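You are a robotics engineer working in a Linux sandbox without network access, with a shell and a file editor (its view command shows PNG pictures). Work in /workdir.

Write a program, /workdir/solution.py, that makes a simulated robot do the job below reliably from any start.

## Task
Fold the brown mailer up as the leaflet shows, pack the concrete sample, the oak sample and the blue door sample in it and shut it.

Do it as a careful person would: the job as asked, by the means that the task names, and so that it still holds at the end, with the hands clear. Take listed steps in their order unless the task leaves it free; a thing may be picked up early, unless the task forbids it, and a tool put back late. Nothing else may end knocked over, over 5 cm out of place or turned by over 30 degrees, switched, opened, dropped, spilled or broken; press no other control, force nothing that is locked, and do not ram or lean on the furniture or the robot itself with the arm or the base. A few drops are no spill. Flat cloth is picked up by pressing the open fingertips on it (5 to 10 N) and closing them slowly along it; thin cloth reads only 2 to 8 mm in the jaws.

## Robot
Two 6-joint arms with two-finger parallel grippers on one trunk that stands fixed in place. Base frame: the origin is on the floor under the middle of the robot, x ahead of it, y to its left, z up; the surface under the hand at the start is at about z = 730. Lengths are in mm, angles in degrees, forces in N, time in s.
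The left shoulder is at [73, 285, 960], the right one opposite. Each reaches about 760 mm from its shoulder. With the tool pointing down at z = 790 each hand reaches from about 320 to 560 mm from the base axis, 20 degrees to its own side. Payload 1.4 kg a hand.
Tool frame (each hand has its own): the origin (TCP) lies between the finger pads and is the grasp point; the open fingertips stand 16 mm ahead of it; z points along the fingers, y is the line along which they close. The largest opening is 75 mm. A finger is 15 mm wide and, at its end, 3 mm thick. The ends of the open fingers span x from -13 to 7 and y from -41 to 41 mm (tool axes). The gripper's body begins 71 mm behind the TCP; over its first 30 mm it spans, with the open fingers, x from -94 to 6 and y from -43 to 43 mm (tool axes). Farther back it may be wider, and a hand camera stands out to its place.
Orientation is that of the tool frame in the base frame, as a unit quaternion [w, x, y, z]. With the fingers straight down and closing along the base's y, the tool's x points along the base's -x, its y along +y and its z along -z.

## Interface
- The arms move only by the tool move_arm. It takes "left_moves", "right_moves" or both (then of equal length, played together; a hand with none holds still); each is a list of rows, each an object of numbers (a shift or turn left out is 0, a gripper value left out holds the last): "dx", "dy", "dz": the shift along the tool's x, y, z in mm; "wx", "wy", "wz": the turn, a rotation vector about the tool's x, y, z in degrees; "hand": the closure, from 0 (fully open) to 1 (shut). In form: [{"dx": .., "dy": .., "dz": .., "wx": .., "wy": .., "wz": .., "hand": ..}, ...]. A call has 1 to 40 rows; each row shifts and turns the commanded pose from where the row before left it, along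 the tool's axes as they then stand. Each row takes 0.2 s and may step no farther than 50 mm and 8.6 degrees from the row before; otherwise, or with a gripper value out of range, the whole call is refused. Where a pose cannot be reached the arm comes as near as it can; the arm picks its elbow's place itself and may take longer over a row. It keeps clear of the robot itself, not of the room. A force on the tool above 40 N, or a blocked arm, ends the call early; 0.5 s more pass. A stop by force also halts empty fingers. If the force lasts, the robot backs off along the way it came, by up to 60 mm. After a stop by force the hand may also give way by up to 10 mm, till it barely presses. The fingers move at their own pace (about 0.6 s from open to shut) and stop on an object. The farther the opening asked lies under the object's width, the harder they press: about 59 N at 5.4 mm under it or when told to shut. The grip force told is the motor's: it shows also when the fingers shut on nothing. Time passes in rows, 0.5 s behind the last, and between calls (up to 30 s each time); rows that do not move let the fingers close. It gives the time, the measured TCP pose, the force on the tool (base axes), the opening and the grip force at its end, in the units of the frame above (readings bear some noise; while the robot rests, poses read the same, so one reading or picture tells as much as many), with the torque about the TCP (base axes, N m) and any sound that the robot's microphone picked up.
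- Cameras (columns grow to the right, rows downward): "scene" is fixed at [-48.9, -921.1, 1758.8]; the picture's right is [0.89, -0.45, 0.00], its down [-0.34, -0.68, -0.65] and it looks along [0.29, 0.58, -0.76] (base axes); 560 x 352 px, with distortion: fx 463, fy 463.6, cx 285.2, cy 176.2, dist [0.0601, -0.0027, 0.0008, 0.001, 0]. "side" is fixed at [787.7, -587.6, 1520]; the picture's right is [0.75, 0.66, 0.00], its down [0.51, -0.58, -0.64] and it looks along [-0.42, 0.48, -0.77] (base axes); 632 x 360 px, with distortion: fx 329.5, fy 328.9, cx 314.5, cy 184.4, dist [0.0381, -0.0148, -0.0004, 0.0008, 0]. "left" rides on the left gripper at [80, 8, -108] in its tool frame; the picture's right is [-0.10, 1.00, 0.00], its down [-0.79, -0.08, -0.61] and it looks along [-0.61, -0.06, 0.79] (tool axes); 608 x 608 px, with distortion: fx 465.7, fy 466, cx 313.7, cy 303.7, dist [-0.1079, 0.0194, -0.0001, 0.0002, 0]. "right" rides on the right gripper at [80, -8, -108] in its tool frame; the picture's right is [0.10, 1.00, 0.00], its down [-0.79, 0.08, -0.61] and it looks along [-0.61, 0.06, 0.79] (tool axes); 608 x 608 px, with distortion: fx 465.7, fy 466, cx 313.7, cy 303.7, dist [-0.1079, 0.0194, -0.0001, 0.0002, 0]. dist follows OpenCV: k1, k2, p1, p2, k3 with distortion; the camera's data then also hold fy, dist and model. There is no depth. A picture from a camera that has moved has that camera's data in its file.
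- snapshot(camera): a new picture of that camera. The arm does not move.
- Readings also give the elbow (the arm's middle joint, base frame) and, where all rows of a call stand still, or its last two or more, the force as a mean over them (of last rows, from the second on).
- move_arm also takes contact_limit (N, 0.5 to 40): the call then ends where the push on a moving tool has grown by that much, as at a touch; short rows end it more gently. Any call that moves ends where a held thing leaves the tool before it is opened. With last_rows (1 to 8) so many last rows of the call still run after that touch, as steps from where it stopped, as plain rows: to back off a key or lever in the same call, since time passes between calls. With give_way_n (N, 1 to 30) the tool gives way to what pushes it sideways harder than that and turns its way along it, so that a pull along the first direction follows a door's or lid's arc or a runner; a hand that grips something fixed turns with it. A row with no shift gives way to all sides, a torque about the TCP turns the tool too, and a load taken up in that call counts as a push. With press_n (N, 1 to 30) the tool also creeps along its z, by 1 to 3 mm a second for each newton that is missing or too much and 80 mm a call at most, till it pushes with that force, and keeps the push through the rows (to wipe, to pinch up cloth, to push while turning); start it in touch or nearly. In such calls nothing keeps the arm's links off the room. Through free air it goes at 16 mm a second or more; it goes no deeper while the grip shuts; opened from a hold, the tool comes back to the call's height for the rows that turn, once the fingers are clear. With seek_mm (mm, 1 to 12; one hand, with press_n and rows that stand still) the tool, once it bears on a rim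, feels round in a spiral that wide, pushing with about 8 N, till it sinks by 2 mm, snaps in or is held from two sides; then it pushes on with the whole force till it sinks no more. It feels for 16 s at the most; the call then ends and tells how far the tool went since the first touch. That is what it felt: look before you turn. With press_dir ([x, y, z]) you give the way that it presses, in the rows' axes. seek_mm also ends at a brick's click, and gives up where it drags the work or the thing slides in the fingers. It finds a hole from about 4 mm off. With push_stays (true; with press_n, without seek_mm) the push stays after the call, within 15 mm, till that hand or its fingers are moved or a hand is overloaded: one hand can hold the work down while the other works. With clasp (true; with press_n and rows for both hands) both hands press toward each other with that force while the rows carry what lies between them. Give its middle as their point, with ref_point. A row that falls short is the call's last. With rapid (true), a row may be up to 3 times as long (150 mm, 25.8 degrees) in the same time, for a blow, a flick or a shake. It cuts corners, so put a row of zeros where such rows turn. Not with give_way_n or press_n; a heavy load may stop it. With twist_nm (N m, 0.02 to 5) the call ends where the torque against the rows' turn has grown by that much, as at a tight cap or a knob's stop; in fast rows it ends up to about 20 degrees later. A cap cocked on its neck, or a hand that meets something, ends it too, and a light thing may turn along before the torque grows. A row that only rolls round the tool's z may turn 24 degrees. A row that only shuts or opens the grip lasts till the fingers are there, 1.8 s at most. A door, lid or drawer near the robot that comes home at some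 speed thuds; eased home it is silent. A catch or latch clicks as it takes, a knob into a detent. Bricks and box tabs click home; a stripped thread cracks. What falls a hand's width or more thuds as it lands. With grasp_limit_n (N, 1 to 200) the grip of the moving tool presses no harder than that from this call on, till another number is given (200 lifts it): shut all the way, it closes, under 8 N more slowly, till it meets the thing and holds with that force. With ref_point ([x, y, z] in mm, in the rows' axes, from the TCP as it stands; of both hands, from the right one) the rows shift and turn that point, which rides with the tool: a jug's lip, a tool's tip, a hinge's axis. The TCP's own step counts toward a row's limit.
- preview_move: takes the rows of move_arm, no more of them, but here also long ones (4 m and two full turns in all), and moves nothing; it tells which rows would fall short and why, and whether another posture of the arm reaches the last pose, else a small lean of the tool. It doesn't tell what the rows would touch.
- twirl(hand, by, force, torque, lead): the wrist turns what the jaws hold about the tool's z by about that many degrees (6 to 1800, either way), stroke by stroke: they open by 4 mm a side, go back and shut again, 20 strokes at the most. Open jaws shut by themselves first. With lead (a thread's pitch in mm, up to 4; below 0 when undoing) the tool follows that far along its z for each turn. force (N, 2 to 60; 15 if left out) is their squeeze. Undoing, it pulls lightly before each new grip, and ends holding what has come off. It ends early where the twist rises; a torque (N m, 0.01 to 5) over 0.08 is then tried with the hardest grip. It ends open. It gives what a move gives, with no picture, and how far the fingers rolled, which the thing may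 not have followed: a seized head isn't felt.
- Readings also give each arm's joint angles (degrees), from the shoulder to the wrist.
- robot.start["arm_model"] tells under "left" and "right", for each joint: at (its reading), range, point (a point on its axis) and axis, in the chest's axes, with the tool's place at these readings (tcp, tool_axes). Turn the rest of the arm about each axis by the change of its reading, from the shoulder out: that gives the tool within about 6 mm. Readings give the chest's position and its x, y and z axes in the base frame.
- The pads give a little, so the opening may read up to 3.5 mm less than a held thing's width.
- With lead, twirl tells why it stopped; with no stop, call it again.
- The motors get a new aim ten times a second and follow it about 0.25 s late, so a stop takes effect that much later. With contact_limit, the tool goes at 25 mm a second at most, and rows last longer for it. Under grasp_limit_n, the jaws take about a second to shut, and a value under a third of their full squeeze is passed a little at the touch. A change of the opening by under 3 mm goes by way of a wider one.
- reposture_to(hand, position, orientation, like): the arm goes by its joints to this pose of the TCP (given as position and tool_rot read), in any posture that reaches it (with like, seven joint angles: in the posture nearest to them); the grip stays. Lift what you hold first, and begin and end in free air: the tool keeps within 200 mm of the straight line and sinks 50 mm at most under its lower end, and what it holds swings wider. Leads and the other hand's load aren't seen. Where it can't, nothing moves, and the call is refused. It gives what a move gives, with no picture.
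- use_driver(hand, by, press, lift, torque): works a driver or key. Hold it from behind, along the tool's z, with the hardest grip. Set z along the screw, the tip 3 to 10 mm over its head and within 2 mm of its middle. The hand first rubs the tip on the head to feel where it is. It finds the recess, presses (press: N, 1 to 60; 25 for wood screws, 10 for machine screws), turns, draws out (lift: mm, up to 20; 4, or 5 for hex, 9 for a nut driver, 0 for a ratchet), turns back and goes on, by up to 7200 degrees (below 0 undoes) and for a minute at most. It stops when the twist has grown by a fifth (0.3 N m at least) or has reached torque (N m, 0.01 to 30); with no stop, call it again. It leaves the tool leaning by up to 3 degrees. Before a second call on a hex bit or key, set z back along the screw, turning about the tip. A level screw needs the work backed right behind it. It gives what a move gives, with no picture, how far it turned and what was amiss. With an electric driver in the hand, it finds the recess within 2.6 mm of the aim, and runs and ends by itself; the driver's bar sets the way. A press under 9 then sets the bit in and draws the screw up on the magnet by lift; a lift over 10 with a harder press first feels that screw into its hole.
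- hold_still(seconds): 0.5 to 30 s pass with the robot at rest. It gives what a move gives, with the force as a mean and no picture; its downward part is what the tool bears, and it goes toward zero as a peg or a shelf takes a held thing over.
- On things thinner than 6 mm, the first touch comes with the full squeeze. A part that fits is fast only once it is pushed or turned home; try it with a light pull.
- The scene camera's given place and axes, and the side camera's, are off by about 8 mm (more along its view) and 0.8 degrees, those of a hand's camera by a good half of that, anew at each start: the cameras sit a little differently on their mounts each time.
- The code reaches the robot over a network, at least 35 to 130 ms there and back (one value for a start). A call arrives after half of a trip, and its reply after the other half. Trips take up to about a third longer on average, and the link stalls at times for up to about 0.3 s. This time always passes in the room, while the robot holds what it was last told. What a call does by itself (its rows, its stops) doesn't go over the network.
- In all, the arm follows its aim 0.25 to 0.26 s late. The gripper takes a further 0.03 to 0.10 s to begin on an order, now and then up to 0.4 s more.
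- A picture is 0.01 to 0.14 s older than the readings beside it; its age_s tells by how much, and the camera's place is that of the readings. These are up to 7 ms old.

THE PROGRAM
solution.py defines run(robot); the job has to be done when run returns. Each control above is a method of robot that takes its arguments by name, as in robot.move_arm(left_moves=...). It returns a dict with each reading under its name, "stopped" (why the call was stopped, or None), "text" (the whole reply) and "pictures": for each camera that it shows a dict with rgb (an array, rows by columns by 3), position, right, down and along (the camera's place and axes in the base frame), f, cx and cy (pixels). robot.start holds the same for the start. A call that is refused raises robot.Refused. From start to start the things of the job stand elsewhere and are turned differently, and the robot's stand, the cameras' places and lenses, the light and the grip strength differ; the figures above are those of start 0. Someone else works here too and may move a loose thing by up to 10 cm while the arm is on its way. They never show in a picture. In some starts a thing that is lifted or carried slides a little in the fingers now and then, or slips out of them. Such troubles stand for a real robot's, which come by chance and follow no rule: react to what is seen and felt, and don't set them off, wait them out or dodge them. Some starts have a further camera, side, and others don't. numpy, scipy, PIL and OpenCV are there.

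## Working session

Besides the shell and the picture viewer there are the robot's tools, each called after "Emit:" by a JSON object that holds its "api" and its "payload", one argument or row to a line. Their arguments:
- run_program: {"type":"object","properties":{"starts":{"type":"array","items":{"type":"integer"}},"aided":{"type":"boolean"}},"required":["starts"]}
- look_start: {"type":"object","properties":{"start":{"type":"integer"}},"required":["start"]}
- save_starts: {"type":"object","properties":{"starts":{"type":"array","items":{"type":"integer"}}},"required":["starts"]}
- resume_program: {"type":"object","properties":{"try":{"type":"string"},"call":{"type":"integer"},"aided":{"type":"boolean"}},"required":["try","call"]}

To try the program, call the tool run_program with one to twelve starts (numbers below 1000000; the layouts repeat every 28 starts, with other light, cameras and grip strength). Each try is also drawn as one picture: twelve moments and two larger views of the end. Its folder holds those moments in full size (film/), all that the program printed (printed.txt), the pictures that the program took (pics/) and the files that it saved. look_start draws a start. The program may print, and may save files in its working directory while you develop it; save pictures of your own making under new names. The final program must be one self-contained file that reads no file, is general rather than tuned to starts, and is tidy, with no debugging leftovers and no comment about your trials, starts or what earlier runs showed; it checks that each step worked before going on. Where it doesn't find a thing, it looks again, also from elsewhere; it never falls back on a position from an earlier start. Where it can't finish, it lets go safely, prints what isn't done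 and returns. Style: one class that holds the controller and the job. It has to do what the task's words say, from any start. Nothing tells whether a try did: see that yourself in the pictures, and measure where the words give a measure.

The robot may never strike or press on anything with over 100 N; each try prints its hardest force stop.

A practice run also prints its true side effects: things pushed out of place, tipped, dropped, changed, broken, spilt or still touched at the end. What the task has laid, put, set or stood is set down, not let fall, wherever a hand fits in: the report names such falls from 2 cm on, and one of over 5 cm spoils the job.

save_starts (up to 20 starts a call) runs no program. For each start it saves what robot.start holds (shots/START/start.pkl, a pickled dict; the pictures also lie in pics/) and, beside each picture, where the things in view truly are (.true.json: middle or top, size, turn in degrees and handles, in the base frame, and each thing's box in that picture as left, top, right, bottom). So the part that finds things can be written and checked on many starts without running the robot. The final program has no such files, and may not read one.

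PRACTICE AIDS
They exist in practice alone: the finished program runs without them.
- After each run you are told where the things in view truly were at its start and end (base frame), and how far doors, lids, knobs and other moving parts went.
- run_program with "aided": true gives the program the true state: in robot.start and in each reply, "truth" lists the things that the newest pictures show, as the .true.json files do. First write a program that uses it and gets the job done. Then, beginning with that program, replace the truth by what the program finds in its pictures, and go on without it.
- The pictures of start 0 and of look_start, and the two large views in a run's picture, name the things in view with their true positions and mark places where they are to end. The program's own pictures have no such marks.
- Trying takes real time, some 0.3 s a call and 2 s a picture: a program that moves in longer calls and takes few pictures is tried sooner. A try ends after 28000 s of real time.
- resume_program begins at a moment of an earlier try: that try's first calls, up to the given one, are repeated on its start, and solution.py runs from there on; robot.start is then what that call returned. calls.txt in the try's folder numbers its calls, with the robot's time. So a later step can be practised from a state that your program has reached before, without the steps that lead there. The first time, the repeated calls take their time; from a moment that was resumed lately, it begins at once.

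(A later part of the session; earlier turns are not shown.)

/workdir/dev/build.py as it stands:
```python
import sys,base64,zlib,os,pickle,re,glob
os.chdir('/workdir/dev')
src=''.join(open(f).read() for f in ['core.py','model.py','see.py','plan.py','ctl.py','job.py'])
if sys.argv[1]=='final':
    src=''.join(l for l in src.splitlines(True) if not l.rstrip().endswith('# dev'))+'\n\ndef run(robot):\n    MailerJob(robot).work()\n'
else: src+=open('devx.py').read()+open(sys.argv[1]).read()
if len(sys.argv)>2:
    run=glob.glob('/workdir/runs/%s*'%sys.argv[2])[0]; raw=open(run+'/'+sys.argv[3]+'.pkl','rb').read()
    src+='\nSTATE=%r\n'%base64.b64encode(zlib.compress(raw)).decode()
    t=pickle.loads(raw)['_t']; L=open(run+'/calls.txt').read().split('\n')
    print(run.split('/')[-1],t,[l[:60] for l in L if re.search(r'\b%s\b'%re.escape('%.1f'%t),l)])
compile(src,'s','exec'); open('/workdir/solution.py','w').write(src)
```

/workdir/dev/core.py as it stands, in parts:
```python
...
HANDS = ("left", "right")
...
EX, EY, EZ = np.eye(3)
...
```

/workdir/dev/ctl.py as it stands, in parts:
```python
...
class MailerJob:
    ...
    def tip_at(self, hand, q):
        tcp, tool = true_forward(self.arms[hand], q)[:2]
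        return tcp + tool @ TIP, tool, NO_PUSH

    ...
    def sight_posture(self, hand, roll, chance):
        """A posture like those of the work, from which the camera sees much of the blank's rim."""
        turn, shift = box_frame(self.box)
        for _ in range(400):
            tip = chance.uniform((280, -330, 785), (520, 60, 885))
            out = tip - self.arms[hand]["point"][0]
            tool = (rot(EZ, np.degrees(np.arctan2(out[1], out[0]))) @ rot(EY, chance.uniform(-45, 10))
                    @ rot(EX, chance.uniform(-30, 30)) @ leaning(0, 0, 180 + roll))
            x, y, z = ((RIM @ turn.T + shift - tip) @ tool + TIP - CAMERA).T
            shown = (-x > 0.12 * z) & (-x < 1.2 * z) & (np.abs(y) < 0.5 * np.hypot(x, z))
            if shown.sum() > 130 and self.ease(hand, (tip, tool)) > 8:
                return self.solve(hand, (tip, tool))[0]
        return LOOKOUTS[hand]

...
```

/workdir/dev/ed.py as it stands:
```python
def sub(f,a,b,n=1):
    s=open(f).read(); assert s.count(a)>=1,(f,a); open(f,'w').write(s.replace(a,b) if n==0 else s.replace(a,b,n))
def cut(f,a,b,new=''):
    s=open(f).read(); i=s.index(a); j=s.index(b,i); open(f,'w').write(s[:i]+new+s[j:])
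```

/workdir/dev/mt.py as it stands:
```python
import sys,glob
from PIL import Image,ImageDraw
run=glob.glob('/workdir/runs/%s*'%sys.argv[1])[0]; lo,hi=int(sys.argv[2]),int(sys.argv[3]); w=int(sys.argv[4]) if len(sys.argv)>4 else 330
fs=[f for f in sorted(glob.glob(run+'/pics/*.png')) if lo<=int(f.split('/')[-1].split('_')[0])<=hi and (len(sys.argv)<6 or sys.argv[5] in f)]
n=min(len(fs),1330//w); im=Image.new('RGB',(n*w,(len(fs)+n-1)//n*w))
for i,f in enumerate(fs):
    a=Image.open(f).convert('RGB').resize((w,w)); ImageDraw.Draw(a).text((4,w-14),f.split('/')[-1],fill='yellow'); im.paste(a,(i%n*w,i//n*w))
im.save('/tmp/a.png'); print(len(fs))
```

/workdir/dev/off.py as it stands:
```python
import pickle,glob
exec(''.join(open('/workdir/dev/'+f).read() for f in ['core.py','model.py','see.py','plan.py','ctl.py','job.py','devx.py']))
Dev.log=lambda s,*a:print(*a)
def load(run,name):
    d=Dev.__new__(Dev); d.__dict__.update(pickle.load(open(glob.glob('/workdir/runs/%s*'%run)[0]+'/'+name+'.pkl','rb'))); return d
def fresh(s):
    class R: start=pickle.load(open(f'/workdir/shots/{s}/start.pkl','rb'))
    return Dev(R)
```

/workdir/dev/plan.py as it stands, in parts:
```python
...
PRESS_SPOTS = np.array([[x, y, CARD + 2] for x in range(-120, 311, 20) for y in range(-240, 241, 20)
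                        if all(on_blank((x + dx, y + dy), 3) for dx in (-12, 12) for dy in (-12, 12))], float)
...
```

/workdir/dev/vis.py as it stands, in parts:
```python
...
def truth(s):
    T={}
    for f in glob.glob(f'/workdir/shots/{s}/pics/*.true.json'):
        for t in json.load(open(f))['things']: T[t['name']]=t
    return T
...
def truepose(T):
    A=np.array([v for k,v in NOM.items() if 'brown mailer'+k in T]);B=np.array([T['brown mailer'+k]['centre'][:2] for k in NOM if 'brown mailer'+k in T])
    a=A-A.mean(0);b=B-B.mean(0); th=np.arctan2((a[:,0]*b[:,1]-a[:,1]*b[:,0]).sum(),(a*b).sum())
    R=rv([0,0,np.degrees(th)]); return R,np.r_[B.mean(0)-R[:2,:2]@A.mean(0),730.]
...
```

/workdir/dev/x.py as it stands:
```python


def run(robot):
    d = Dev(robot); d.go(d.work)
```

Emit:
{"api": "run_program", "payload": {
  "starts": [20,48,76],
  "aided": true
}}

```text
start 20: the program ran to its end; ended at 107 s after 87 calls; force stops 0; side effects: none; picture: runs/083_start20/film.png
truly, at the start (base frame, mm): brown mailer middle [250.0, -352.0, 731.0], turned 139.0 degrees; concrete sample middle [272.0, 1.0, 738.0], turned -116.0 degrees; brown mailer inside top [248.0, -355.0, 733.0], turned 139.0 degrees; oak sample middle [385.0, -35.0, 738.0], turned -144.0 degrees; blue door sample middle [409.0, -147.0, 738.0], turned 61.0 degrees; brown mailer left front ear middle [410.0, -362.0, 731.0], turned to -0.0 degrees (shut 90.0, open 0.0); brown mailer left outer wall middle [357.0, -443.0, 731.0], turned to 0.0 degrees (shut 90.0, open 0.0); brown mailer left wall top middle [387.0, -469.0, 731.0], turned to 0.0 degrees (shut 90.0, open 0.0); brown mailer front wall middle [314.0, -278.0, 731.0], turned to 0.0 degrees (shut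 90.0, open 0.0); brown mailer left inner wall middle [417.0, -495.0, 731.0], turned to 0.0 degrees (shut 90.0, open 0.0); brown mailer left back ear middle [284.0, -509.0, 731.0], turned to 0.0 degrees (shut 90.0, open 0.0); soap pump flange middle [491.0, 180.0, 760.0], turned -135.0 degrees; brown mailer back wall middle [186.0, -427.0, 731.0], turned to -0.0 degrees (shut 90.0, open 0.0); spout bush middle [407.0, 124.0, 747.0], turned -135.0 degrees; soap pump middle [541.0, 131.0, 778.0], turned -135.0 degrees; brown mailer right front ear middle [216.0, -196.0, 731.0], turned to -0.0 degrees (shut 90.0, open 0.0)
truly, at the end (base frame, mm): brown mailer middle [250.0, -352.0, 731.0], turned 139.0 degrees; concrete sample middle [272.0, 1.0, 738.0], turned -116.0 degrees; brown mailer inside top [248.0, -355.0, 733.0], turned 139.0 degrees; oak sample middle [385.0, -35.0, 738.0], turned -144.0 degrees; blue door sample middle [409.0, -147.0, 738.0], turned 61.0 degrees; spout bush middle [407.0, 124.0, 747.0], turned -135.0 degrees; brown mailer front wall middle [314.0, -278.0, 731.0], turned to 0.0 degrees (shut 90.0, open 0.0); brown mailer right front ear middle [216.0, -196.0, 731.0], turned to -0.0 degrees (shut 90.0, open 0.0); brown mailer right outer wall middle [144.0, -261.0, 731.0], turned to 0.0 degrees (shut 90.0, open 0.0); brown mailer left front ear middle [410.0, -362.0, 731.0], turned to -0.0 degrees (shut 90.0, open 0.0); brown mailer back wall middle [186.0, -427.0, 731.0], turned to -0.0 degrees (shut 90.0, open 0.0); brown mailer left outer wall middle [357.0, -443.0, 731.0], turned to 0.0 degrees (shut 90.0, open 0.0); soap pump flange middle [491.0, 180.0, 760.0], turned -135.0 degrees; spout trim ring middle [456.0, 74.0, 736.0],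 turned -135.0 degrees; soap pump middle [541.0, 131.0, 778.0], turned -135.0 degrees; brown mailer left wall top middle [387.0, -469.0, 731.0], turned to 0.0 degrees (shut 90.0, open 0.0)
truly, parts that move: brown mailer left front ear turns from 90 (shut) to 0 (open) degrees: -0 at the start, -0 to -0 on the way, -0 at the end; brown mailer left outer wall turns from 90 (shut) to 0 (open) degrees: 0 at the start, 0 to 0 on the way, 0 at the end; brown mailer left wall top turns from 90 (shut) to 0 (open) degrees: 0 at the start, 0 to 0 on the way, 0 at the end; brown mailer front wall turns from 90 (shut) to 0 (open) degrees: 0 at the start, 0 to 0 on the way, 0 at the end; brown mailer left inner wall turns from 90 (shut) to 0 (open) degrees: 0 at the start, 0 to 0 on the way, 0 at the end; brown mailer left back ear turns from 90 (shut) to 0 (open) degrees: 0 at the start, 0 to 0 on the way, 0 at the end; brown mailer back wall turns from 90 (shut) to 0 (open) degrees: -0 at the start, -0 to -0 on the way, -0 at the end; brown mailer right front ear turns from 90 (shut) to 0 (open) degrees: -0 at the start, -0 to -0 on the way, -0 at the end
Stopped: the hands' cameras could not be placed on the blank. Not done: folding the mailer, packing the samples, shutting the mailer.
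t105 {}

start 48: the program ran to its end; ended at 99 s after 87 calls; force stops 0; side effects: none; picture: runs/083_start48/film.png
truly, at the start (base frame, mm): brown mailer middle [250.0, -352.0, 731.0], turned 139.0 degrees; concrete sample middle [272.0, 1.0, 738.0], turned -116.0 degrees; brown mailer inside top [248.0, -355.0, 733.0], turned 139.0 degrees; oak sample middle [385.0, -35.0, 738.0], turned -144.0 degrees; blue door sample middle [409.0, -147.0, 738.0], turned 61.0 degrees; brown mailer front wall middle [314.0, -278.0, 731.0], turned to 0.0 degrees (shut 90.0, open 0.0); brown mailer left outer wall middle [357.0, -443.0, 731.0], turned to 0.0 degrees (shut 90.0, open 0.0); brown mailer left front ear middle [410.0, -362.0, 731.0], turned to -0.0 degrees (shut 90.0, open 0.0); soap pump flange middle [491.0, 180.0, 760.0], turned -135.0 degrees; brown mailer back wall middle [186.0, -427.0, 731.0], turned to -0.0 degrees (shut 90.0, open 0.0); brown mailer right front ear middle [216.0, -196.0, 731.0], turned to -0.0 degrees (shut 90.0, open 0.0); brown mailer right outer wall middle [144.0, -261.0, 731.0], turned to 0.0 degrees (shut 90.0, open 0.0); brown mailer left wall top middle [387.0, -469.0, 731.0], turned to 0.0 degrees (shut 90.0, open 0.0); brown mailer left back ear middle [284.0, -509.0, 731.0], turned to 0.0 degrees (shut 90.0, open 0.0); spout bush middle [407.0, 124.0, 747.0], turned -135.0 degrees; brown mailer right wall top middle [114.0, -235.0, 731.0], turned to 0.0 degrees (shut 90.0, open 0.0)
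truly, at the end (base frame, mm): brown mailer middle [250.0, -352.0, 731.0], turned 139.0 degrees; concrete sample middle [272.0, 1.0, 738.0], turned -116.0 degrees; brown mailer inside top [248.0, -355.0, 733.0], turned 139.0 degrees; oak sample middle [385.0, -35.0, 738.0], turned -144.0 degrees; blue door sample middle [409.0, -147.0, 738.0], turned 61.0 degrees; spout bush middle [407.0, 124.0, 747.0], turned -135.0 degrees; brown mailer front wall middle [314.0, -278.0, 731.0], turned to 0.0 degrees (shut 90.0, open 0.0); brown mailer right front ear middle [216.0, -196.0, 731.0], turned to -0.0 degrees (shut 90.0, open 0.0); brown mailer right outer wall middle [144.0, -261.0, 731.0], turned to 0.0 degrees (shut 90.0, open 0.0); brown mailer left front ear middle [410.0, -362.0, 731.0], turned to -0.0 degrees (shut 90.0, open 0.0); brown mailer back wall middle [186.0, -427.0, 731.0], turned to -0.0 degrees (shut 90.0, open 0.0); brown mailer left outer wall middle [357.0, -443.0, 731.0], turned to 0.0 degrees (shut 90.0, open 0.0); soap pump flange middle [491.0, 180.0, 760.0], turned -135.0 degrees; spout trim ring middle [456.0, 74.0, 736.0], turned -135.0 degrees; brown mailer right wall top middle [114.0, -235.0, 731.0], turned to 0.0 degrees (shut 90.0, open 0.0); soap pump middle [541.0, 131.0, 778.0], turned -135.0 degrees
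truly, parts that move: brown mailer front wall turns from 90 (shut) to 0 (open) degrees: 0 at the start, 0 to 0 on the way, 0 at the end; brown mailer left outer wall turns from 90 (shut) to 0 (open) degrees: 0 at the start, 0 to 0 on the way, 0 at the end; brown mailer left front ear turns from 90 (shut) to 0 (open) degrees: -0 at the start, -0 to -0 on the way, -0 at the end; brown mailer back wall turns from 90 (shut) to 0 (open) degrees: -0 at the start, -0 to -0 on the way, -0 at the end; brown mailer right front ear turns from 90 (shut) to 0 (open) degrees: -0 at the start, -0 to -0 on the way, -0 at the end; brown mailer right outer wall turns from 90 (shut) to 0 (open) degrees: 0 at the start, 0 to 0 on the way, 0 at the end; brown mailer left wall top turns from 90 (shut) to 0 (open) degrees: 0 at the start, 0 to 0 on the way, 0 at the end; brown mailer left back ear turns from 90 (shut) to 0 (open) degrees: 0 at the start, 0 to 0 on the way, 0 at the end
Stopped: the hands' cameras could not be placed on the blank. Not done: folding the mailer, packing the samples, shutting the mailer.
t97 {}

start 76: the program ran to its end; ended at 102 s after 85 calls; force stops 0; side effects: none; picture: runs/083_start76/film.png
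truly, at the start (base frame, mm): brown mailer middle [250.0, -352.0, 731.0], turned 139.0 degrees; concrete sample middle [272.0, 1.0, 738.0], turned -116.0 degrees; brown mailer inside top [248.0, -355.0, 733.0], turned 139.0 degrees; oak sample middle [385.0, -35.0, 738.0], turned -144.0 degrees; blue door sample middle [409.0, -147.0, 738.0], turned 61.0 degrees; brown mailer front wall middle [314.0, -278.0, 731.0], turned to 0.0 degrees (shut 90.0, open 0.0); brown mailer left outer wall middle [357.0, -443.0, 731.0], turned to 0.0 degrees (shut 90.0, open 0.0); brown mailer left front ear middle [410.0, -362.0, 731.0], turned to -0.0 degrees (shut 90.0, open 0.0); brown mailer left wall top middle [387.0, -469.0, 731.0], turned to 0.0 degrees (shut 90.0, open 0.0); brown mailer right front ear middle [216.0, -196.0, 731.0], turned to -0.0 degrees (shut 90.0, open 0.0); spout bush middle [407.0, 124.0, 747.0], turned -135.0 degrees; brown mailer back wall middle [186.0, -427.0, 731.0], turned to -0.0 degrees (shut 90.0, open 0.0); brown mailer left back ear middle [284.0, -509.0, 731.0], turned to 0.0 degrees (shut 90.0, open 0.0); brown mailer left inner wall middle [417.0, -495.0, 731.0], turned to 0.0 degrees (shut 90.0, open 0.0); spout trim ring middle [456.0, 74.0, 736.0], turned -135.0 degrees; soap nozzle middle [511.0, 0.0, 742.0], turned 35.0 degrees
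truly, at the end (base frame, mm): brown mailer middle [250.0, -352.0, 731.0], turned 139.0 degrees; concrete sample middle [272.0, 1.0, 738.0], turned -116.0 degrees; brown mailer inside top [248.0, -355.0, 733.0], turned 139.0 degrees; oak sample middle [385.0, -35.0, 738.0], turned -144.0 degrees; blue door sample middle [341.0, -107.0, 738.0], turned 49.0 degrees; spout bush middle [407.0, 124.0, 747.0], turned -135.0 degrees; brown mailer front wall middle [314.0, -278.0, 731.0], turned to 0.0 degrees (shut 90.0, open 0.0); brown mailer right front ear middle [216.0, -196.0, 731.0], turned to -0.0 degrees (shut 90.0, open 0.0); brown mailer right outer wall middle [144.0, -261.0, 731.0], turned to 0.0 degrees (shut 90.0, open 0.0); brown mailer left front ear middle [410.0, -362.0, 731.0], turned to -0.0 degrees (shut 90.0, open 0.0); brown mailer back wall middle [186.0, -427.0, 731.0], turned to -0.0 degrees (shut 90.0, open 0.0); brown mailer left outer wall middle [357.0, -443.0, 731.0], turned to 0.0 degrees (shut 90.0, open 0.0); soap pump flange middle [491.0, 180.0, 760.0], turned -135.0 degrees; spout trim ring middle [456.0, 74.0, 736.0], turned -135.0 degrees; brown mailer right wall top middle [114.0, -235.0, 731.0], turned to 0.0 degrees (shut 90.0, open 0.0); brown mailer right back ear middle [91.0, -342.0, 731.0], turned to 0.0 degrees (shut 90.0, open 0.0)
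truly, parts that move: brown mailer front wall turns from 90 (shut) to 0 (open) degrees: 0 at the start, 0 to 0 on the way, 0 at the end; brown mailer left outer wall turns from 90 (shut) to 0 (open) degrees: 0 at the start, 0 to 0 on the way, 0 at the end; brown mailer left front ear turns from 90 (shut) to 0 (open) degrees: -0 at the start, -0 to -0 on the way, -0 at the end; brown mailer left wall top turns from 90 (shut) to 0 (open) degrees: 0 at the start, 0 to 0 on the way, 0 at the end; brown mailer right front ear turns from 90 (shut) to 0 (open) degrees: -0 at the start, -0 to -0 on the way, -0 at the end; brown mailer back wall turns from 90 (shut) to 0 (open) degrees: -0 at the start, -0 to -0 on the way, -0 at the end; brown mailer left back ear turns from 90 (shut) to 0 (open) degrees: 0 at the start, 0 to 0 on the way, 0 at the end; brown mailer left inner wall turns from 90 (shut) to 0 (open) degrees: 0 at the start, 0 to 0 on the way, 0 at the end
Stopped: the hands' cameras could not be placed on the blank. Not done: folding the mailer, packing the samples, shutting the mailer.
t100 {}
```

```bash
cd /workdir && cut -c1-200 runs/083_start20/log.txt | head -40; grep -E "blank|sights" runs/083_start48/log.txt | cut -c1-220; ls runs/083_start20/pics | head -30; cat dev/see.py | sed -n 1,140p
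```

```text
4    prepare>park>watch_from r(283 -303 327) e(1 -1 -1) F(-1 -1 -0) w75 box(250 -352 -131)  
8    prepare>park>watch_from l(271 133 329) e(0 0 0) F(1 0 1) w75  
8 blank [ 235. -345. -130.] 1.21
8 sight left 154
8 sight right 0
15    prepare>take_sights>watch_from l(-204 26 115) e(0 -1 1) F(-1 -5 -0) w75 box(15 -16 -4)  
15 sight left 165
17    prepare>take_sights>watch_from l(-193 -77 133) e(-1 -0 -2) F(1 3 0) w75 box(2 -2 -1)  
17 sight left 281
20    prepare>take_sights>watch_from l(-263 -49 67) e(-0 1 1) F(-0 -3 1) w75 box(-1 1 -1)  
20 sight left 201
23    prepare>take_sights>watch_from l(-310 -198 148) e(1 -1 -1) F(-0 3 -1) w75 box(-2 2 -0)  
23 sight left 191
25    prepare>take_sights>watch_from l(-155 -81 144) e(0 -0 2) F(0 -2 0) w75  
25 sight left 189
29    take_sights>park>watch_from l(-383 -299 327) e(0 1 -1) F(0 1 2) w75  
35    prepare>take_sights>watch_from r(-52 6 153) e(0 -0 -0) F(-0 -0 0) w75  
35 sight right 134
40    prepare>take_sights>watch_from r(-55 -2 331) e(0 0 -1) F(-0 -1 -2) w75 box(0 6 -0)  
40 sight right 0
40 sight right 0
40 sight right 0
40 sight right 0
40 sight left 156
40 sight right 0
40 sights [7, 1] [0.7 0.6 1.1 1.9 1.9 1.7 1.1 1.3 0.3 0.8] [ 245.8 -348.2 -130.9] [ 246.5 -347.5 -130.8]
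40 blank [ 235. -345. -130.] 1.2
40 sight left 156
40 sight right 0
48    prepare>take_sights>watch_from l(-300 -131 106) e(-1 0 1) F(-0 -1 0) w75 box(16 -17 -4)  
48 sight left 231
51    prepare>take_sights>watch_from l(-179 -96 154) e(0 -1 0) F(1 2 1) w75 box(4 -4 -1)  
51 sight left 215
54    prepare>take_sights>watch_from l(-244 -137 92) e(-0 0 -1) F(1 1 -1) w75 box(0 4 -0)  
54 sight left 155
56    prepare>take_sights>watch_from l(-106 -20 120) e(-0 1 -1) F(-1 -4 0) w75  
56 sight left 176
60    prepare>take_sights>watch_from l(-382 -296 325) e(0 2 0) F(-0 1 1) w75 box(0 5 -0)  
60 sight left 155
64    prepare>take_sights>watch_from r(-225 -77 155) e(0 -0 1) F(1 0 0) w75  
8 blank [ 260. -370. -130.] 1.11
14    prepare>take_sights>watch_from l(-198 27 116) e(0 0 1) F(-2 -6 -0) w75 box(20 -17 -4)  
16    prepare>take_sights>watch_from l(-191 -75 134) e(-0 1 -1) F(0 0 0) w75 box(4 -1 -1)  
19    prepare>take_sights>watch_from l(-264 -49 67) e(-1 0 1) F(0 -3 1) w75 box(-1 2 -1)  
21    prepare>take_sights>watch_from l(-310 -196 148) e(-1 -0 -1) F(-0 2 0) w75  
24    prepare>take_sights>watch_from l(-153 -79 143) e(1 -0 1) F(0 2 -0) w75 box(-0 4 -0)  
27    take_sights>park>watch_from l(-382 -297 329) e(-1 1 1) F(0 1 0) w75  
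33    prepare>take_sights>watch_from r(-50 7 153) e(0 -1 -0) F(-2 1 -0) w75  
38    prepare>take_sights>watch_from r(-54 -7 329) e(0 0 -0) F(1 -2 -2) w75 box(2 2 -0)  
38 sights [7, 1] [0.4 0.6 1.2 1.6 1.8 1.1 1.4 1.4 0.1 1. ] [ 249.7 -348.7 -130.7] [ 249.6 -348.7 -130.7]
38 blank [ 260. -370. -130.] 1.11
45    prepare>take_sights>watch_from l(-294 -132 106) e(-0 -1 0) F(-0 -2 -1) w75 box(21 -18 -4)  
47    prepare>take_sights>watch_from l(-179 -94 154) e(-0 1 0) F(-0 -3 0) w75 box(4 -1 -1)  
50    prepare>take_sights>watch_from l(-242 -136 92) e(-0 0 -0) F(0 2 -0) w75 box(1 5 -0)  
52    prepare>take_sights>watch_from l(-106 -20 121) e(-1 -0 -0) F(-1 -3 -1) w75  
56    prepare>take_sights>watch_from l(-380 -296 325) e(1 1 0) F(0 1 0) w75  
60    prepare>take_sights>watch_from r(-224 -76 154) e(1 -0 0) F(1 1 -0) w75 box(2 7 -0)  
63    prepare>take_sights>watch_from r(-37 11 122) e(0 -1 -0) F(-1 1 0) w75 box(3 5 -0)  
67    prepare>take_sights>watch_from r(-54 -5 329) e(1 1 0) F(1 -0 -1) w75 box(4 3 -0)  
67 sights [7, 2] [0.5 0.7 0.8 2.6 1.9 1.3 2.2 1.7 0.4 0.5 0.7] [ 250.4 -347.1 -130.6] [ 251.3 -346.4 -130.4]
67 blank [ 260. -370. -130.] 1.11
73    prepare>take_sights>watch_from l(-300 -128 133) e(-0 -1 1) F(-1 0 1) w75 box(22 -18 -4)  
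75    prepare>take_sights>watch_from l(-238 39 115) e(0 -1 1) F(0 -3 -1) w75 box(7 -0 -1)  
78    prepare>take_sights>watch_from l(-178 -107 136) e(-0 0 -1) F(1 1 1) w75 box(-0 6 0)  
80    prepare>take_sights>watch_from l(-229 -67 88) e(-1 1 1) F(-1 3 -1) w75 box(2 6 0)  
83    prepare>take_sights>watch_from l(-159 -74 76) e(-0 1 1) F(-0 0 0) w75  
86    take_sights>park>watch_from l(-381 -296 325) e(-1 1 -2) F(-0 1 0) w75  
91    prepare>take_sights>watch_from r(-167 -89 61) e(0 -0 0) F(0 1 0) w75  
93    prepare>take_sights>watch_from r(-88 -24 135) e(-0 1 -2) F(-0 1 -2) w75  
97    prepare>take_sights>watch_from r(-55 -6 328) e(-0 0 -0) F(0 0 1) w75 box(3 4 -0)  
97 sights [7, 2] [0.1 0.5 1.5 1.4 1.9 1.2 2.  1.9 0.4 0.3 0.7] [ 249.1 -347.4 -130.7] [ 248.2 -348.2 -130.7]
97 blank [ 260. -370. -130.] 1.11
000_left.json
000_left.png
000_right.json
000_right.png
000_scene.json
000_scene.png
000_side.json
000_side.png
008_left.json
008_left.png
009_right.json
009_right.png
010_scene.json
010_scene.png
011_left.json
011_left.png
012_right.json
012_right.png
015_left.json
015_left.png
017_left.json
017_left.png
020_left.json
020_left.png
022_left.json
022_left.png
025_left.json
025_left.png
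030_right.json
030_right.png
# ---- seeing
def ramp(value, zero, one):
    return np.clip((value - zero) / (one - zero), 0, 1)


def read_colours(cam):
    """Add to a picture how much each pixel looks like the green mat, like card, like grey and like blue."""
    rgb = cv2.GaussianBlur(cam["rgb"].astype(np.float32), (0, 0), 0.7)
    level = np.log(rgb + 8)
    red, blue = level[..., 0] - level[..., 1], level[..., 2] - level[..., 1]
    green = (red < -0.06) & (blue < -0.05) & (rgb[..., 1] > 35)
    usual = [np.median(v[green]) for v in (red, blue, rgb[..., 1])] if green.sum() > 2000 else (-0.11, -0.24, 90)
    red, blue, light = red - usual[0], blue - usual[1], rgb[..., 1] / usual[2]
    mat = ramp(red + 0.6 * blue, 0.15, 0.10) * ramp(blue, 0.16, 0.10)
    card, deep = ramp(red - blue, 0.17, 0.25) * (1 - mat), ramp(blue - red, 0.24, 0.34)
    return dict(cam, mat=mat, card=card, blue=deep, grey=(1 - mat) * (1 - card) * (1 - deep) * ramp(light, 0.5, 0.7),
                redness=rgb[..., 0] - 0.75 * rgb[..., 1])


def paint(shape, polygons):
    mask = np.zeros(shape, np.uint8)
    for polygon in polygons:
        cv2.fillPoly(mask, [np.rint(np.clip(polygon, -3000, 3000) * 8).astype(np.int32)], 1, shift=3)
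    return mask


def grow(mask, radius):
    return cv2.dilate(mask, cv2.getStructuringElement(cv2.MORPH_ELLIPSE, (2 * radius + 1,) * 2))


def box_mask(cam, outlines):
    return paint(cam["mat"].shape, np.split(project(cam, outlines), OUTLINE_ENDS))


def sample_mask(cam, pose, grown=(0, 0)):
    corners = project(cam, sample_corners(pose, grown)).astype(np.float32)
    return paint(cam["mat"].shape, [cv2.convexHull(corners)[:, 0]])


# A map of the table: its cells' size and their middles in the base frame.
CELL = 5.0
MAP = np.stack(np.meshgrid(np.arange(-100, 1000, CELL), np.arange(-800, 650, CELL)), -1)


def cells(points):
    return (np.asarray(points)[..., :2] - MAP[0, 0]) / CELL


def chart(cam, layer, z=TABLE):
    """A layer of a picture, laid on the map."""
    pixels = project(cam, np.dstack([MAP, np.full(MAP.shape[:2], z)])).astype(np.float32)
    return cv2.remap(layer.astype(np.float32), pixels[..., 0], pixels[..., 1], cv2.INTER_LINEAR)


def stencil(polygons, heading, radius):
    turn = rot(EZ, heading)[:2, :2]
    return paint((2 * radius + 1,) * 2, [polygon[:, :2] @ turn.T / CELL + radius for polygon in polygons])


def match(layer, mask):
    return cv2.filter2D(layer, -1, mask / np.float32(mask.sum()), borderType=cv2.BORDER_CONSTANT)


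def search_blank(cams, headings, bias):
    """The pose in which the flat blank covers the most card amid the most mat, and how well it does, up to 2."""
    layer = sum(chart(cam, cam["card"] - cam["mat"]) for cam in cams) / len(cams)
    found = []
    for heading in headings:
        inside = stencil(OUTLINES.values(), heading, 76)
        score = match(layer, inside) - match(layer, grow(inside, 7) - inside) + bias
        found.append((score.max(), *MAP.reshape(-1, 2)[score.argmax()], heading))
    best = max(found)
    return np.array(best[1:]), best[0]


def find_edges(cam, pixel, normal, reach):
    """Where the picture passes from card to mat along each normal, and whether it does."""
    offsets = np.arange(-reach - 4, reach + 4.01, 0.5)
    line = pixel[:, None] + normal[:, None] * offsets[None, :, None]
    card, mat, red = (map_coordinates(cam[layer], [line[..., 1], line[..., 0]], order=1, cval=np.nan)
                      for layer in ("card", "mat", "redness"))
    drop = red[:, 6:-10] - red[:, 10:-6]
    drop = np.where((card[:, :-16] > 0.5) & (mat[:, 16:] > 0.3) & np.isfinite(drop), drop, 0)
    offsets = offsets[8:-8]
    best = np.argmax(drop * np.exp(-0.5 * (offsets / reach) ** 2), 1)
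    rows = np.arange(len(best))
    found = (drop[rows, best] > 5) & (best > 0) & (best < len(offsets) - 1)
    best = np.clip(best, 1, len(offsets) - 2)
    before, peak, after = drop[rows, best - 1], drop[rows, best], drop[rows, best + 1]
    fine = np.clip(0.5 * (before - after) / np.minimum(before - 2 * peak + after, -1e-6), -0.5, 0.5)
    return pixel + normal * (offsets[best] + 0.5 * fine)[:, None], found


def edge_normals(cam, points, ahead):
    pixel = project(cam, points)
    along = project(cam, ahead) - pixel
    return pixel, along[:, ::-1] * [-1, 1] / np.maximum(np.linalg.norm(along, axis=1), 1e-9)[:, None]


def jacobian(function, x, step=0.01):
    value = function(x)
    return value, np.column_stack([(function(x + d) - value) / step for d in np.eye(len(x)) * step])


def robust_fit(miss, x, spread, scale):
    """Least squares that gives outliers little say and holds x near zero. Gives x and the information on it."""
    prior = np.diag((2 * scale / spread) ** 2)
    for _ in range(3):
        error, jac = jacobian(miss, x)
        weight = 1 / (1 + (error / scale) ** 2)
        information = jac.T @ (jac * weight[:, None])
        x = x - np.linalg.solve(information + prior, jac.T @ (weight * error) + prior @ x)
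    return x, information


def climb(score, x, steps, scales):
    """Raise a score by trying steps of falling size along each axis."""
    x, best = np.array(x, float), score(x)
    for scale in scales:
        for _ in range(12):
            start = best
            for step in np.diag(steps)[steps > 0] * scale:
                for trial in (x + step, x - step):
                    value = score(trial)
                    if value > best:
                        x, best = trial, value
                        break
            if best == start:
                break
    return x, best


def place_camera(cam, pose, spread):
    """Fit a camera's place to the flat blank lying at a pose. Gives the camera, its information and the match."""
    turn, shift = box_frame(pose)
    near = -0.25 * (np.linalg.norm(MAP - pose[:2], axis=2) / 100) ** 2
    seems = search_blank([cam], pose[2] + np.arange(-8, 9, 2), near)[0]
    cam = moved(cam, np.r_[0, 0, pose[2] - seems[2], (pose - seems)[:2], 0], box_frame(seems)[1])
    points, outward = RIM @ turn.T + shift, RIM_NORMALS @ turn.T
    x = np.zeros(6)
```

```bash
cd /workdir/dev && python - <<'E'
exec(open('ed.py').read())
sub('ctl.py','''        for _ in range(400):
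            tip = chance.uniform((280, -330, 785), (520, 60, 885))
''','''        for corner in [(520, 60, 885)] * 400 + [(380, -200, 1000)] * 400:
            tip = chance.uniform((280, -330, 785), corner)
''')
E
cat > c.py <<'E'
exec(open('off.py').read())
d=fresh(20); d.box=np.array([250,-352,-131.]); ch=np.random.default_rng(0)
for r in (-85,-45,0,45,85)*2:
    q=d.sight_posture('right',r,ch); print(r,np.round(q),np.round(d.tip_at('right',q)[0]))
E
python c.py; python mt.py 083_start20 8 31 300
```

```text
-85 [ 11.  24.  96.  65. 104.  85.] [ 395. -239.  865.]
-45 [ 21.  19. 112.  62. 112.  54.] [ 302. -245.  851.]
0 [ 10.   7. 114.  63. 114.  16.] [ 298. -322.  903.]
45 [ -6. -17.  97.  84.  72. -57.] [ 282. -303. 1058.]
85 [ -6. -17.  97.  84.  72. -57.] [ 282. -303. 1058.]
-85 [ 29.  -4. 127.  49. 108.  88.] [ 302. -179.  877.]
-45 [  9.  15. 113.  60. 118.  58.] [ 323. -314.  864.]
0 [  7.  20.  98.  75. 109.  12.] [ 319. -317.  911.]
45 [ -6. -17.  97.  84.  72. -57.] [ 282. -303. 1058.]
85 [ -6. -17.  97.  84.  72. -57.] [ 282. -303. 1058.]
11
```

View /tmp/a.png

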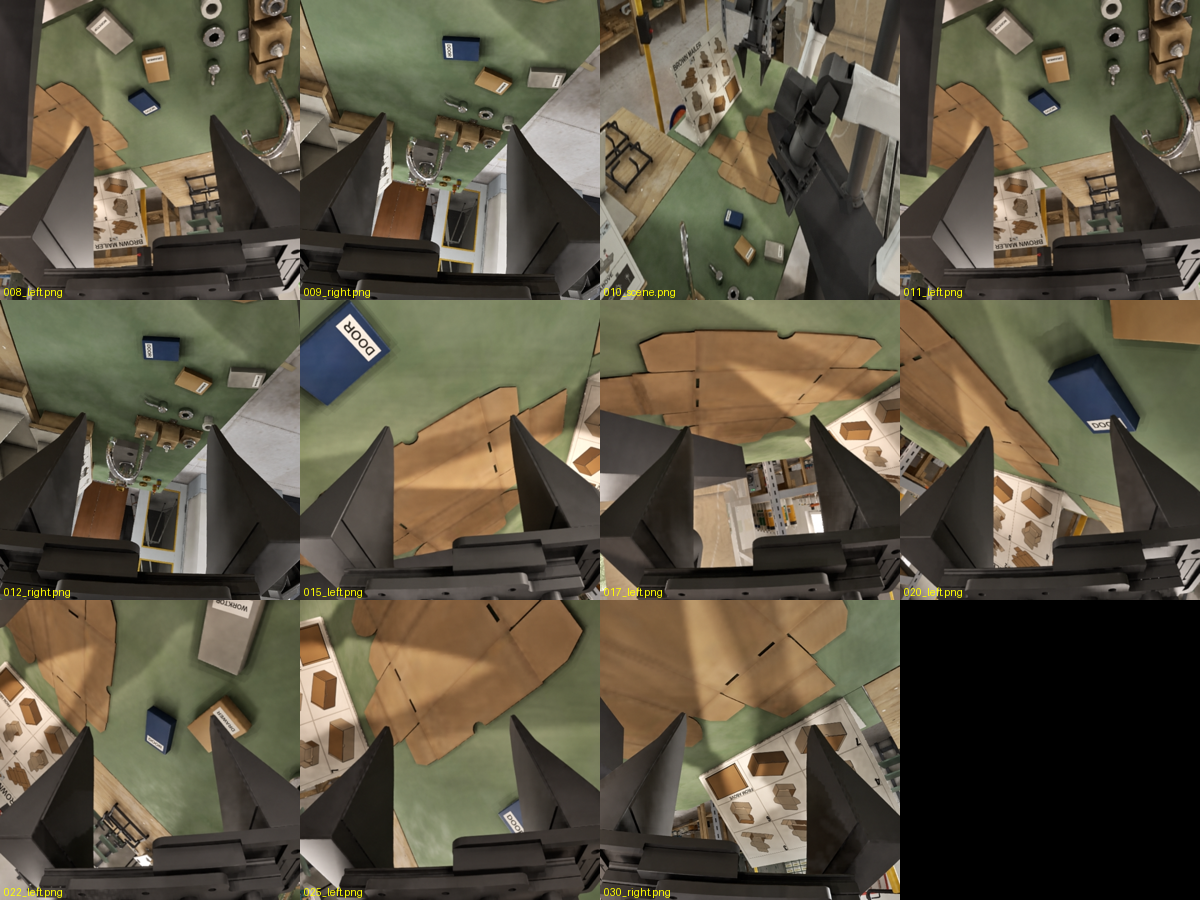

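```bash
cd /workdir/dev && python - <<'E'
exec(open('ed.py').read())
sub('ctl.py','''        for corner in [(520, 60, 885)] * 400 + [(380, -200, 1000)] * 400:
            tip = chance.uniform((280, -330, 785), corner)
''','''        for attempt in range(800):
            tip = chance.uniform((280, -330, 785), (520, 60, 885))
            if attempt >= 400:
                tip = turn @ chance.choice(PRESS_SPOTS) + shift + chance.uniform(90, 220) * EZ
''')
sub('ctl.py','''"""A posture like those of the work, from which''','''"""A posture like those of the work, or else over the blank, from which''')
E
ls ../shots | wc -l
cat > c.py <<'E'
exec(open('off.py').read())
import vis
for k in range(28):
    d=fresh(k); T=vis.truth(k); R_,t=vis.truepose(T); d.box=np.array([*t[:2],np.degrees(np.arctan2(R_[1,0],R_[0,0]))]); ch=np.random.default_rng(0)
    for h in HANDS:
        for r in (-85,-45,0,45,85):
            q=d.sight_posture(h,r,ch); p=d.tip_at(h,q)[0]
            if k==20 or not (279<p[0]<521 and -331<p[1]<61 and p[2]<886): print(k,np.round(d.box),h,r,np.round(q),np.round(p))
E
python c.py
```

```text
28
20 [ 250. -352. -131.] left -85 [ 57.  62.  42.  48.  85. -83.] [ 417. -204.  844.]
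20 [ 250. -352. -131.] left -45 [ 54.  37.  84.  30.  59. -52.] [ 316. -154.  865.]
20 [ 250. -352. -131.] left 0 [ 42.  60.  57.  45.  56. -11.] [ 380. -119.  796.]
20 [ 250. -352. -131.] left 45 [ 31.  18. 114.  28.  52.  24.] [300.  11. 879.]
20 [ 250. -352. -131.] left 85 [49. 44. 83. 24. 51. 69.] [ 287. -182.  872.]
20 [ 250. -352. -131.] right -85 [  9. -18. 140.  50. 120. 100.] [ 286. -316.  883.]
20 [ 250. -352. -131.] right -45 [ 36. -28. 141.  59. 122.  68.] [ 228. -255.  902.]
20 [ 250. -352. -131.] right 0 [ 25.  -4. 121.  75. 105.  14.] [ 215. -270.  928.]
20 [ 250. -352. -131.] right 45 [-20.  22. 101.  68. 100. -33.] [ 300. -448.  883.]
20 [ 250. -352. -131.] right 85 [-64. -28. 137.  57.  81. -81.] [ 133. -489.  912.]
```

```bash
cd /workdir/dev && python build.py x.py
```

```text
(no output)
```

Emit:
{"api": "run_program", "payload": {
  "starts": [20,48,76],
  "aided": true
}}

```text
start 20: the program ran to its end; ended at 217 s after 139 calls; force stops 0; side effects: none; picture: runs/084_start20/film.png
truly, at the start (base frame, mm): brown mailer middle [250.0, -352.0, 731.0], turned 139.0 degrees; concrete sample middle [272.0, 1.0, 738.0], turned -116.0 degrees; brown mailer inside top [248.0, -355.0, 733.0], turned 139.0 degrees; oak sample middle [385.0, -35.0, 738.0], turned -144.0 degrees; blue door sample middle [409.0, -147.0, 738.0], turned 61.0 degrees; brown mailer left front ear middle [410.0, -362.0, 731.0], turned to -0.0 degrees (shut 90.0, open 0.0); brown mailer left outer wall middle [357.0, -443.0, 731.0], turned to 0.0 degrees (shut 90.0, open 0.0); brown mailer left wall top middle [387.0, -469.0, 731.0], turned to 0.0 degrees (shut 90.0, open 0.0); brown mailer front wall middle [314.0, -278.0, 731.0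], turned to 0.0 degrees (shut 90.0, open 0.0); brown mailer left inner wall middle [417.0, -495.0, 731.0], turned to 0.0 degrees (shut 90.0, open 0.0); brown mailer left back ear middle [284.0, -509.0, 731.0], turned to 0.0 degrees (shut 90.0, open 0.0); soap pump flange middle [491.0, 180.0, 760.0], turned -135.0 degrees; brown mailer back wall middle [186.0, -427.0, 731.0], turned to -0.0 degrees (shut 90.0, open 0.0); spout bush middle [407.0, 124.0, 747.0], turned -135.0 degrees; soap pump middle [541.0, 131.0, 778.0], turned -135.0 degrees; brown mailer right front ear middle [216.0, -196.0, 731.0], turned to -0.0 degrees (shut 90.0, open 0.0)
truly, at the end (base frame, mm): brown mailer middle [250.0, -352.0, 731.0], turned 139.0 degrees; concrete sample middle [272.0, 1.0, 738.0], turned -116.0 degrees; brown mailer inside top [248.0, -355.0, 733.0], turned 139.0 degrees; oak sample middle [385.0, -35.0, 738.0], turned -144.0 degrees; blue door sample middle [409.0, -147.0, 738.0], turned 61.0 degrees; spout bush middle [407.0, 124.0, 747.0], turned -135.0 degrees; brown mailer front wall middle [314.0, -278.0, 731.0], turned to 0.0 degrees (shut 90.0, open 0.0); brown mailer right front ear middle [216.0, -196.0, 731.0], turned to -0.0 degrees (shut 90.0, open 0.0); brown mailer right outer wall middle [144.0, -261.0, 731.0], turned to 0.0 degrees (shut 90.0, open 0.0); brown mailer left front ear middle [410.0, -362.0, 731.0], turned to -0.0 degrees (shut 90.0, open 0.0); brown mailer back wall middle [186.0, -427.0, 731.0], turned to -0.0 degrees (shut 90.0, open 0.0); brown mailer left outer wall middle [357.0, -443.0, 731.0], turned to 0.0 degrees (shut 90.0, open 0.0); soap pump flange middle [491.0, 180.0, 760.0], turned -135.0 degrees; spout trim ring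 middle [456.0, 74.0, 736.0], turned -135.0 degrees; soap pump middle [541.0, 131.0, 778.0], turned -135.0 degrees; brown mailer left wall top middle [387.0, -469.0, 731.0], turned to 0.0 degrees (shut 90.0, open 0.0)
truly, parts that move: brown mailer left front ear turns from 90 (shut) to 0 (open) degrees: -0 at the start, -0 to -0 on the way, -0 at the end; brown mailer left outer wall turns from 90 (shut) to 0 (open) degrees: 0 at the start, 0 to 0 on the way, 0 at the end; brown mailer left wall top turns from 90 (shut) to 0 (open) degrees: 0 at the start, 0 to 0 on the way, 0 at the end; brown mailer front wall turns from 90 (shut) to 0 (open) degrees: 0 at the start, 0 to 0 on the way, 0 at the end; brown mailer left inner wall turns from 90 (shut) to 0 (open) degrees: 0 at the start, 0 to 0 on the way, 0 at the end; brown mailer left back ear turns from 90 (shut) to 0 (open) degrees: 0 at the start, 0 to 0 on the way, 0 at the end; brown mailer back wall turns from 90 (shut) to 0 (open) degrees: -0 at the start, -0 to -0 on the way, -0 at the end; brown mailer right front ear turns from 90 (shut) to 0 (open) degrees: -0 at the start, -0 to -0 on the way, -0 at the end
Stopped: other things stand where both hands could fold the mailer. Not done: folding the mailer, packing the samples, shutting the mailer.
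t216 {}

start 48: the program ran to its end; ended at 889 s after 498 calls; force stops 0; side effects: none; picture: runs/084_start48/film.png
truly, at the start (base frame, mm): brown mailer middle [250.0, -352.0, 731.0], turned 139.0 degrees; concrete sample middle [272.0, 1.0, 738.0], turned -116.0 degrees; brown mailer inside top [248.0, -355.0, 733.0], turned 139.0 degrees; oak sample middle [385.0, -35.0, 738.0], turned -144.0 degrees; blue door sample middle [409.0, -147.0, 738.0], turned 61.0 degrees; brown mailer front wall middle [314.0, -278.0, 731.0], turned to 0.0 degrees (shut 90.0, open 0.0); brown mailer left outer wall middle [357.0, -443.0, 731.0], turned to 0.0 degrees (shut 90.0, open 0.0); brown mailer left front ear middle [410.0, -362.0, 731.0], turned to -0.0 degrees (shut 90.0, open 0.0); soap pump flange middle [491.0, 180.0, 760.0], turned -135.0 degrees; brown mailer back wall middle [186.0, -427.0, 731.0], turned to -0.0 degrees (shut 90.0, open 0.0); brown mailer right front ear middle [216.0, -196.0, 731.0], turned to -0.0 degrees (shut 90.0, open 0.0); brown mailer right outer wall middle [144.0, -261.0, 731.0], turned to 0.0 degrees (shut 90.0, open 0.0); brown mailer left wall top middle [387.0, -469.0, 731.0], turned to 0.0 degrees (shut 90.0, open 0.0); brown mailer left back ear middle [284.0, -509.0, 731.0], turned to 0.0 degrees (shut 90.0, open 0.0); spout bush middle [407.0, 124.0, 747.0], turned -135.0 degrees; brown mailer right wall top middle [114.0, -235.0, 731.0], turned to 0.0 degrees (shut 90.0, open 0.0)
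truly, at the end (base frame, mm): brown mailer middle [424.0, -165.0, 731.0], turned -73.0 degrees; concrete sample middle [-50.0, -650.0, 738.0], turned -17.0 degrees; brown mailer inside top [428.0, -164.0, 733.0], turned -73.0 degrees; oak sample middle [58.0, -701.0, 738.0], turned 0.0 degrees; blue door sample middle [164.0, -693.0, 738.0], turned 16.0 degrees; brown mailer tuck flap middle [490.0, -145.0, 955.0], turned to 16.3 degrees (shut 90.0, open 0.0); brown mailer left lid wing middle [462.0, -29.0, 863.0], turned to 0.1 degrees (shut 90.0, open 0.0); brown mailer right lid wing middle [536.0, -255.0, 863.0], turned to -7.9 degrees (shut 90.0, open 0.0); brown mailer right front ear middle [418.0, -274.0, 769.0], turned to 85.6 degrees (shut 90.0, open 0.0); brown mailer front wall middle [362.0, -185.0, 768.0], turned to 84.4 degrees (shut 90.0, open 0.0); spout bush middle [407.0, 124.0, 747.0], turned -135.0 degrees; brown mailer lid middle [497.0, -143.0, 863.0], turned to 10.0 degrees (shut 90.0, open 0.0); brown mailer left inner wall middle [360.0, 43.0, 741.0], turned to 14.3 degrees (shut 90.0, open 0.0); brown mailer right back ear middle [493.0, -249.0, 771.0], turned to 89.6 degrees (shut 90.0, open 0.0); brown mailer left wall top middle [371.0, 6.0, 732.0], turned to 0.7 degrees (shut 90.0, open 0.0); soap pump flange middle [491.0, 180.0, 760.0], turned -135.0 degrees
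truly, parts that move: brown mailer front wall turns from 90 (shut) to 0 (open) degrees: 0 at the start, -0.1 to 144.2 on the way, 84.4 at the end; brown mailer left outer wall turns from 90 (shut) to 0 (open) degrees: 0 at the start, -0.1 to 0.7 on the way, 0.1 at the end; brown mailer left front ear turns from 90 (shut) to 0 (open) degrees: -0 at the start, -20.8 to 147.2 on the way, 84.1 at the end; brown mailer back wall turns from 90 (shut) to 0 (open) degrees: -0 at the start, -0 to 86.2 on the way, 78.9 at the end; brown mailer right front ear turns from 90 (shut) to 0 (open) degrees: -0 at the start, -20.8 to 147.4 on the way, 85.6 at the end; brown mailer right outer wall turns from 90 (shut) to 0 (open) degrees: 0 at the start, -0.1 to 0.3 on the way, 0.1 at the end; brown mailer left wall top turns from 90 (shut) to 0 (open) degrees: 0 at the start, 0 to 13.5 on the way, 0.7 at the end; brown mailer left back ear turns from 90 (shut) to 0 (open) degrees: 0 at the start, -1.2 to 152.3 on the way, 88.8 at the end
While I tried to roll the left side wall: a pose was out of reach
While I tried to roll the left side wall: a pose was out of reach
While I tried to roll the left side wall: a pose was out of reach
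Stopped: I could not roll the left side wall. Not done: folding the mailer, packing the samples, shutting the mailer.
t889 {'front': 84, 'Rfe': 86, 'Lfe': 84, 'back': 79, 'Rt': 1, 'Ri': 16, 'Lt': 1, 'Lbe': 89, 'Li': 14, 'Rw': -8, 'lid': 10, 'tuck': 16, 'Rbe': 90}

start 76: the program ran to its end; ended at 1008 s after 556 calls; force stops 0; side effects: none; picture: runs/084_start76/film.png
truly, at the start (base frame, mm): brown mailer middle [250.0, -352.0, 731.0], turned 139.0 degrees; concrete sample middle [272.0, 1.0, 738.0], turned -116.0 degrees; brown mailer inside top [248.0, -355.0, 733.0], turned 139.0 degrees; oak sample middle [385.0, -35.0, 738.0], turned -144.0 degrees; blue door sample middle [409.0, -147.0, 738.0], turned 61.0 degrees; brown mailer front wall middle [314.0, -278.0, 731.0], turned to 0.0 degrees (shut 90.0, open 0.0); brown mailer left outer wall middle [357.0, -443.0, 731.0], turned to 0.0 degrees (shut 90.0, open 0.0); brown mailer left front ear middle [410.0, -362.0, 731.0], turned to -0.0 degrees (shut 90.0, open 0.0); brown mailer left wall top middle [387.0, -469.0, 731.0], turned to 0.0 degrees (shut 90.0, open 0.0); brown mailer right front ear middle [216.0, -196.0, 731.0], turned to -0.0 degrees (shut 90.0, open 0.0); spout bush middle [407.0, 124.0, 747.0], turned -135.0 degrees; brown mailer back wall middle [186.0, -427.0, 731.0], turned to -0.0 degrees (shut 90.0, open 0.0); brown mailer left back ear middle [284.0, -509.0, 731.0], turned to 0.0 degrees (shut 90.0, open 0.0); brown mailer left inner wall middle [417.0, -495.0, 731.0], turned to 0.0 degrees (shut 90.0, open 0.0); spout trim ring middle [456.0, 74.0, 736.0], turned -135.0 degrees; soap nozzle middle [511.0, 0.0, 742.0], turned 35.0 degrees
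truly, at the end (base frame, mm): brown mailer middle [428.0, -158.0, 731.0], turned -77.0 degrees; concrete sample middle [-48.0, -645.0, 738.0], turned -18.0 degrees; brown mailer inside top [432.0, -157.0, 733.0], turned -77.0 degrees; oak sample middle [60.0, -691.0, 738.0], turned 0.0 degrees; blue door sample middle [165.0, -683.0, 738.0], turned 15.0 degrees; brown mailer tuck flap middle [498.0, -142.0, 955.0], turned to 15.4 degrees (shut 90.0, open 0.0); brown mailer left lid wing middle [476.0, -24.0, 863.0], turned to 0.0 degrees (shut 90.0, open 0.0); brown mailer right lid wing middle [536.0, -255.0, 863.0], turned to -9.8 degrees (shut 90.0, open 0.0); brown mailer right front ear middle [417.0, -266.0, 768.0], turned to 85.8 degrees (shut 90.0, open 0.0); spout bush middle [407.0, 124.0, 747.0], turned -135.0 degrees; brown mailer front wall middle [366.0, -173.0, 768.0], turned to 86.8 degrees (shut 90.0, open 0.0); brown mailer lid middle [504.0, -140.0, 863.0], turned to 9.8 degrees (shut 90.0, open 0.0); brown mailer left inner wall middle [378.0, 54.0, 741.0], turned to 14.0 degrees (shut 90.0, open 0.0); brown mailer right back ear middle [492.0, -247.0, 771.0], turned to 88.5 degrees (shut 90.0, open 0.0); brown mailer left front ear middle [370.0, -67.0, 768.0], turned to 84.9 degrees (shut 90.0, open 0.0); brown mailer left wall top middle [387.0, 17.0, 732.0], turned to 0.6 degrees (shut 90.0, open 0.0)
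truly, parts that move: brown mailer front wall turns from 90 (shut) to 0 (open) degrees: 0 at the start, -0.1 to 148 on the way, 86.8 at the end; brown mailer left outer wall turns from 90 (shut) to 0 (open) degrees: 0 at the start, -0.1 to 0.4 on the way, 0.2 at the end; brown mailer left front ear turns from 90 (shut) to 0 (open) degrees: -0 at the start, -31.1 to 155.3 on the way, 84.9 at the end; brown mailer left wall top turns from 90 (shut) to 0 (open) degrees: 0 at the start, -0.1 to 12.8 on the way, 0.6 at the end; brown mailer right front ear turns from 90 (shut) to 0 (open) degrees: -0 at the start, -31.1 to 147.5 on the way, 85.8 at the end; brown mailer back wall turns from 90 (shut) to 0 (open) degrees: -0 at the start, -0 to 86.4 on the way, 78.6 at the end; brown mailer left back ear turns from 90 (shut) to 0 (open) degrees: 0 at the start, -1.2 to 154.6 on the way, 90.3 at the end; brown mailer left inner wall turns from 90 (shut) to 0 (open) degrees: 0 at the start, 0 to 36 on the way, 14 at the end
The finger slipped off a flap's edge.
The finger slipped off a flap's edge.
The finger slipped off a flap's edge.
The finger slipped off a flap's edge.
While I tried to roll the left side wall: a pose was out of reach
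While I tried to roll the left side wall: a pose was out of reach
While I tried to roll the left side wall: a pose was out of reach
Stopped: I could not roll the left side wall. Not done: folding the mailer, packing the samples, shutting the mailer.
t1007 {'Rfe': 86, 'front': 87, 'Rt': 1, 'Ri': 15, 'Lfe': 85, 'back': 79, 'Rbe': 88, 'Lt': 1, 'Li': 14, 'Lbe': 90, 'Rw': -10, 'lid': 10, 'tuck': 15}
```

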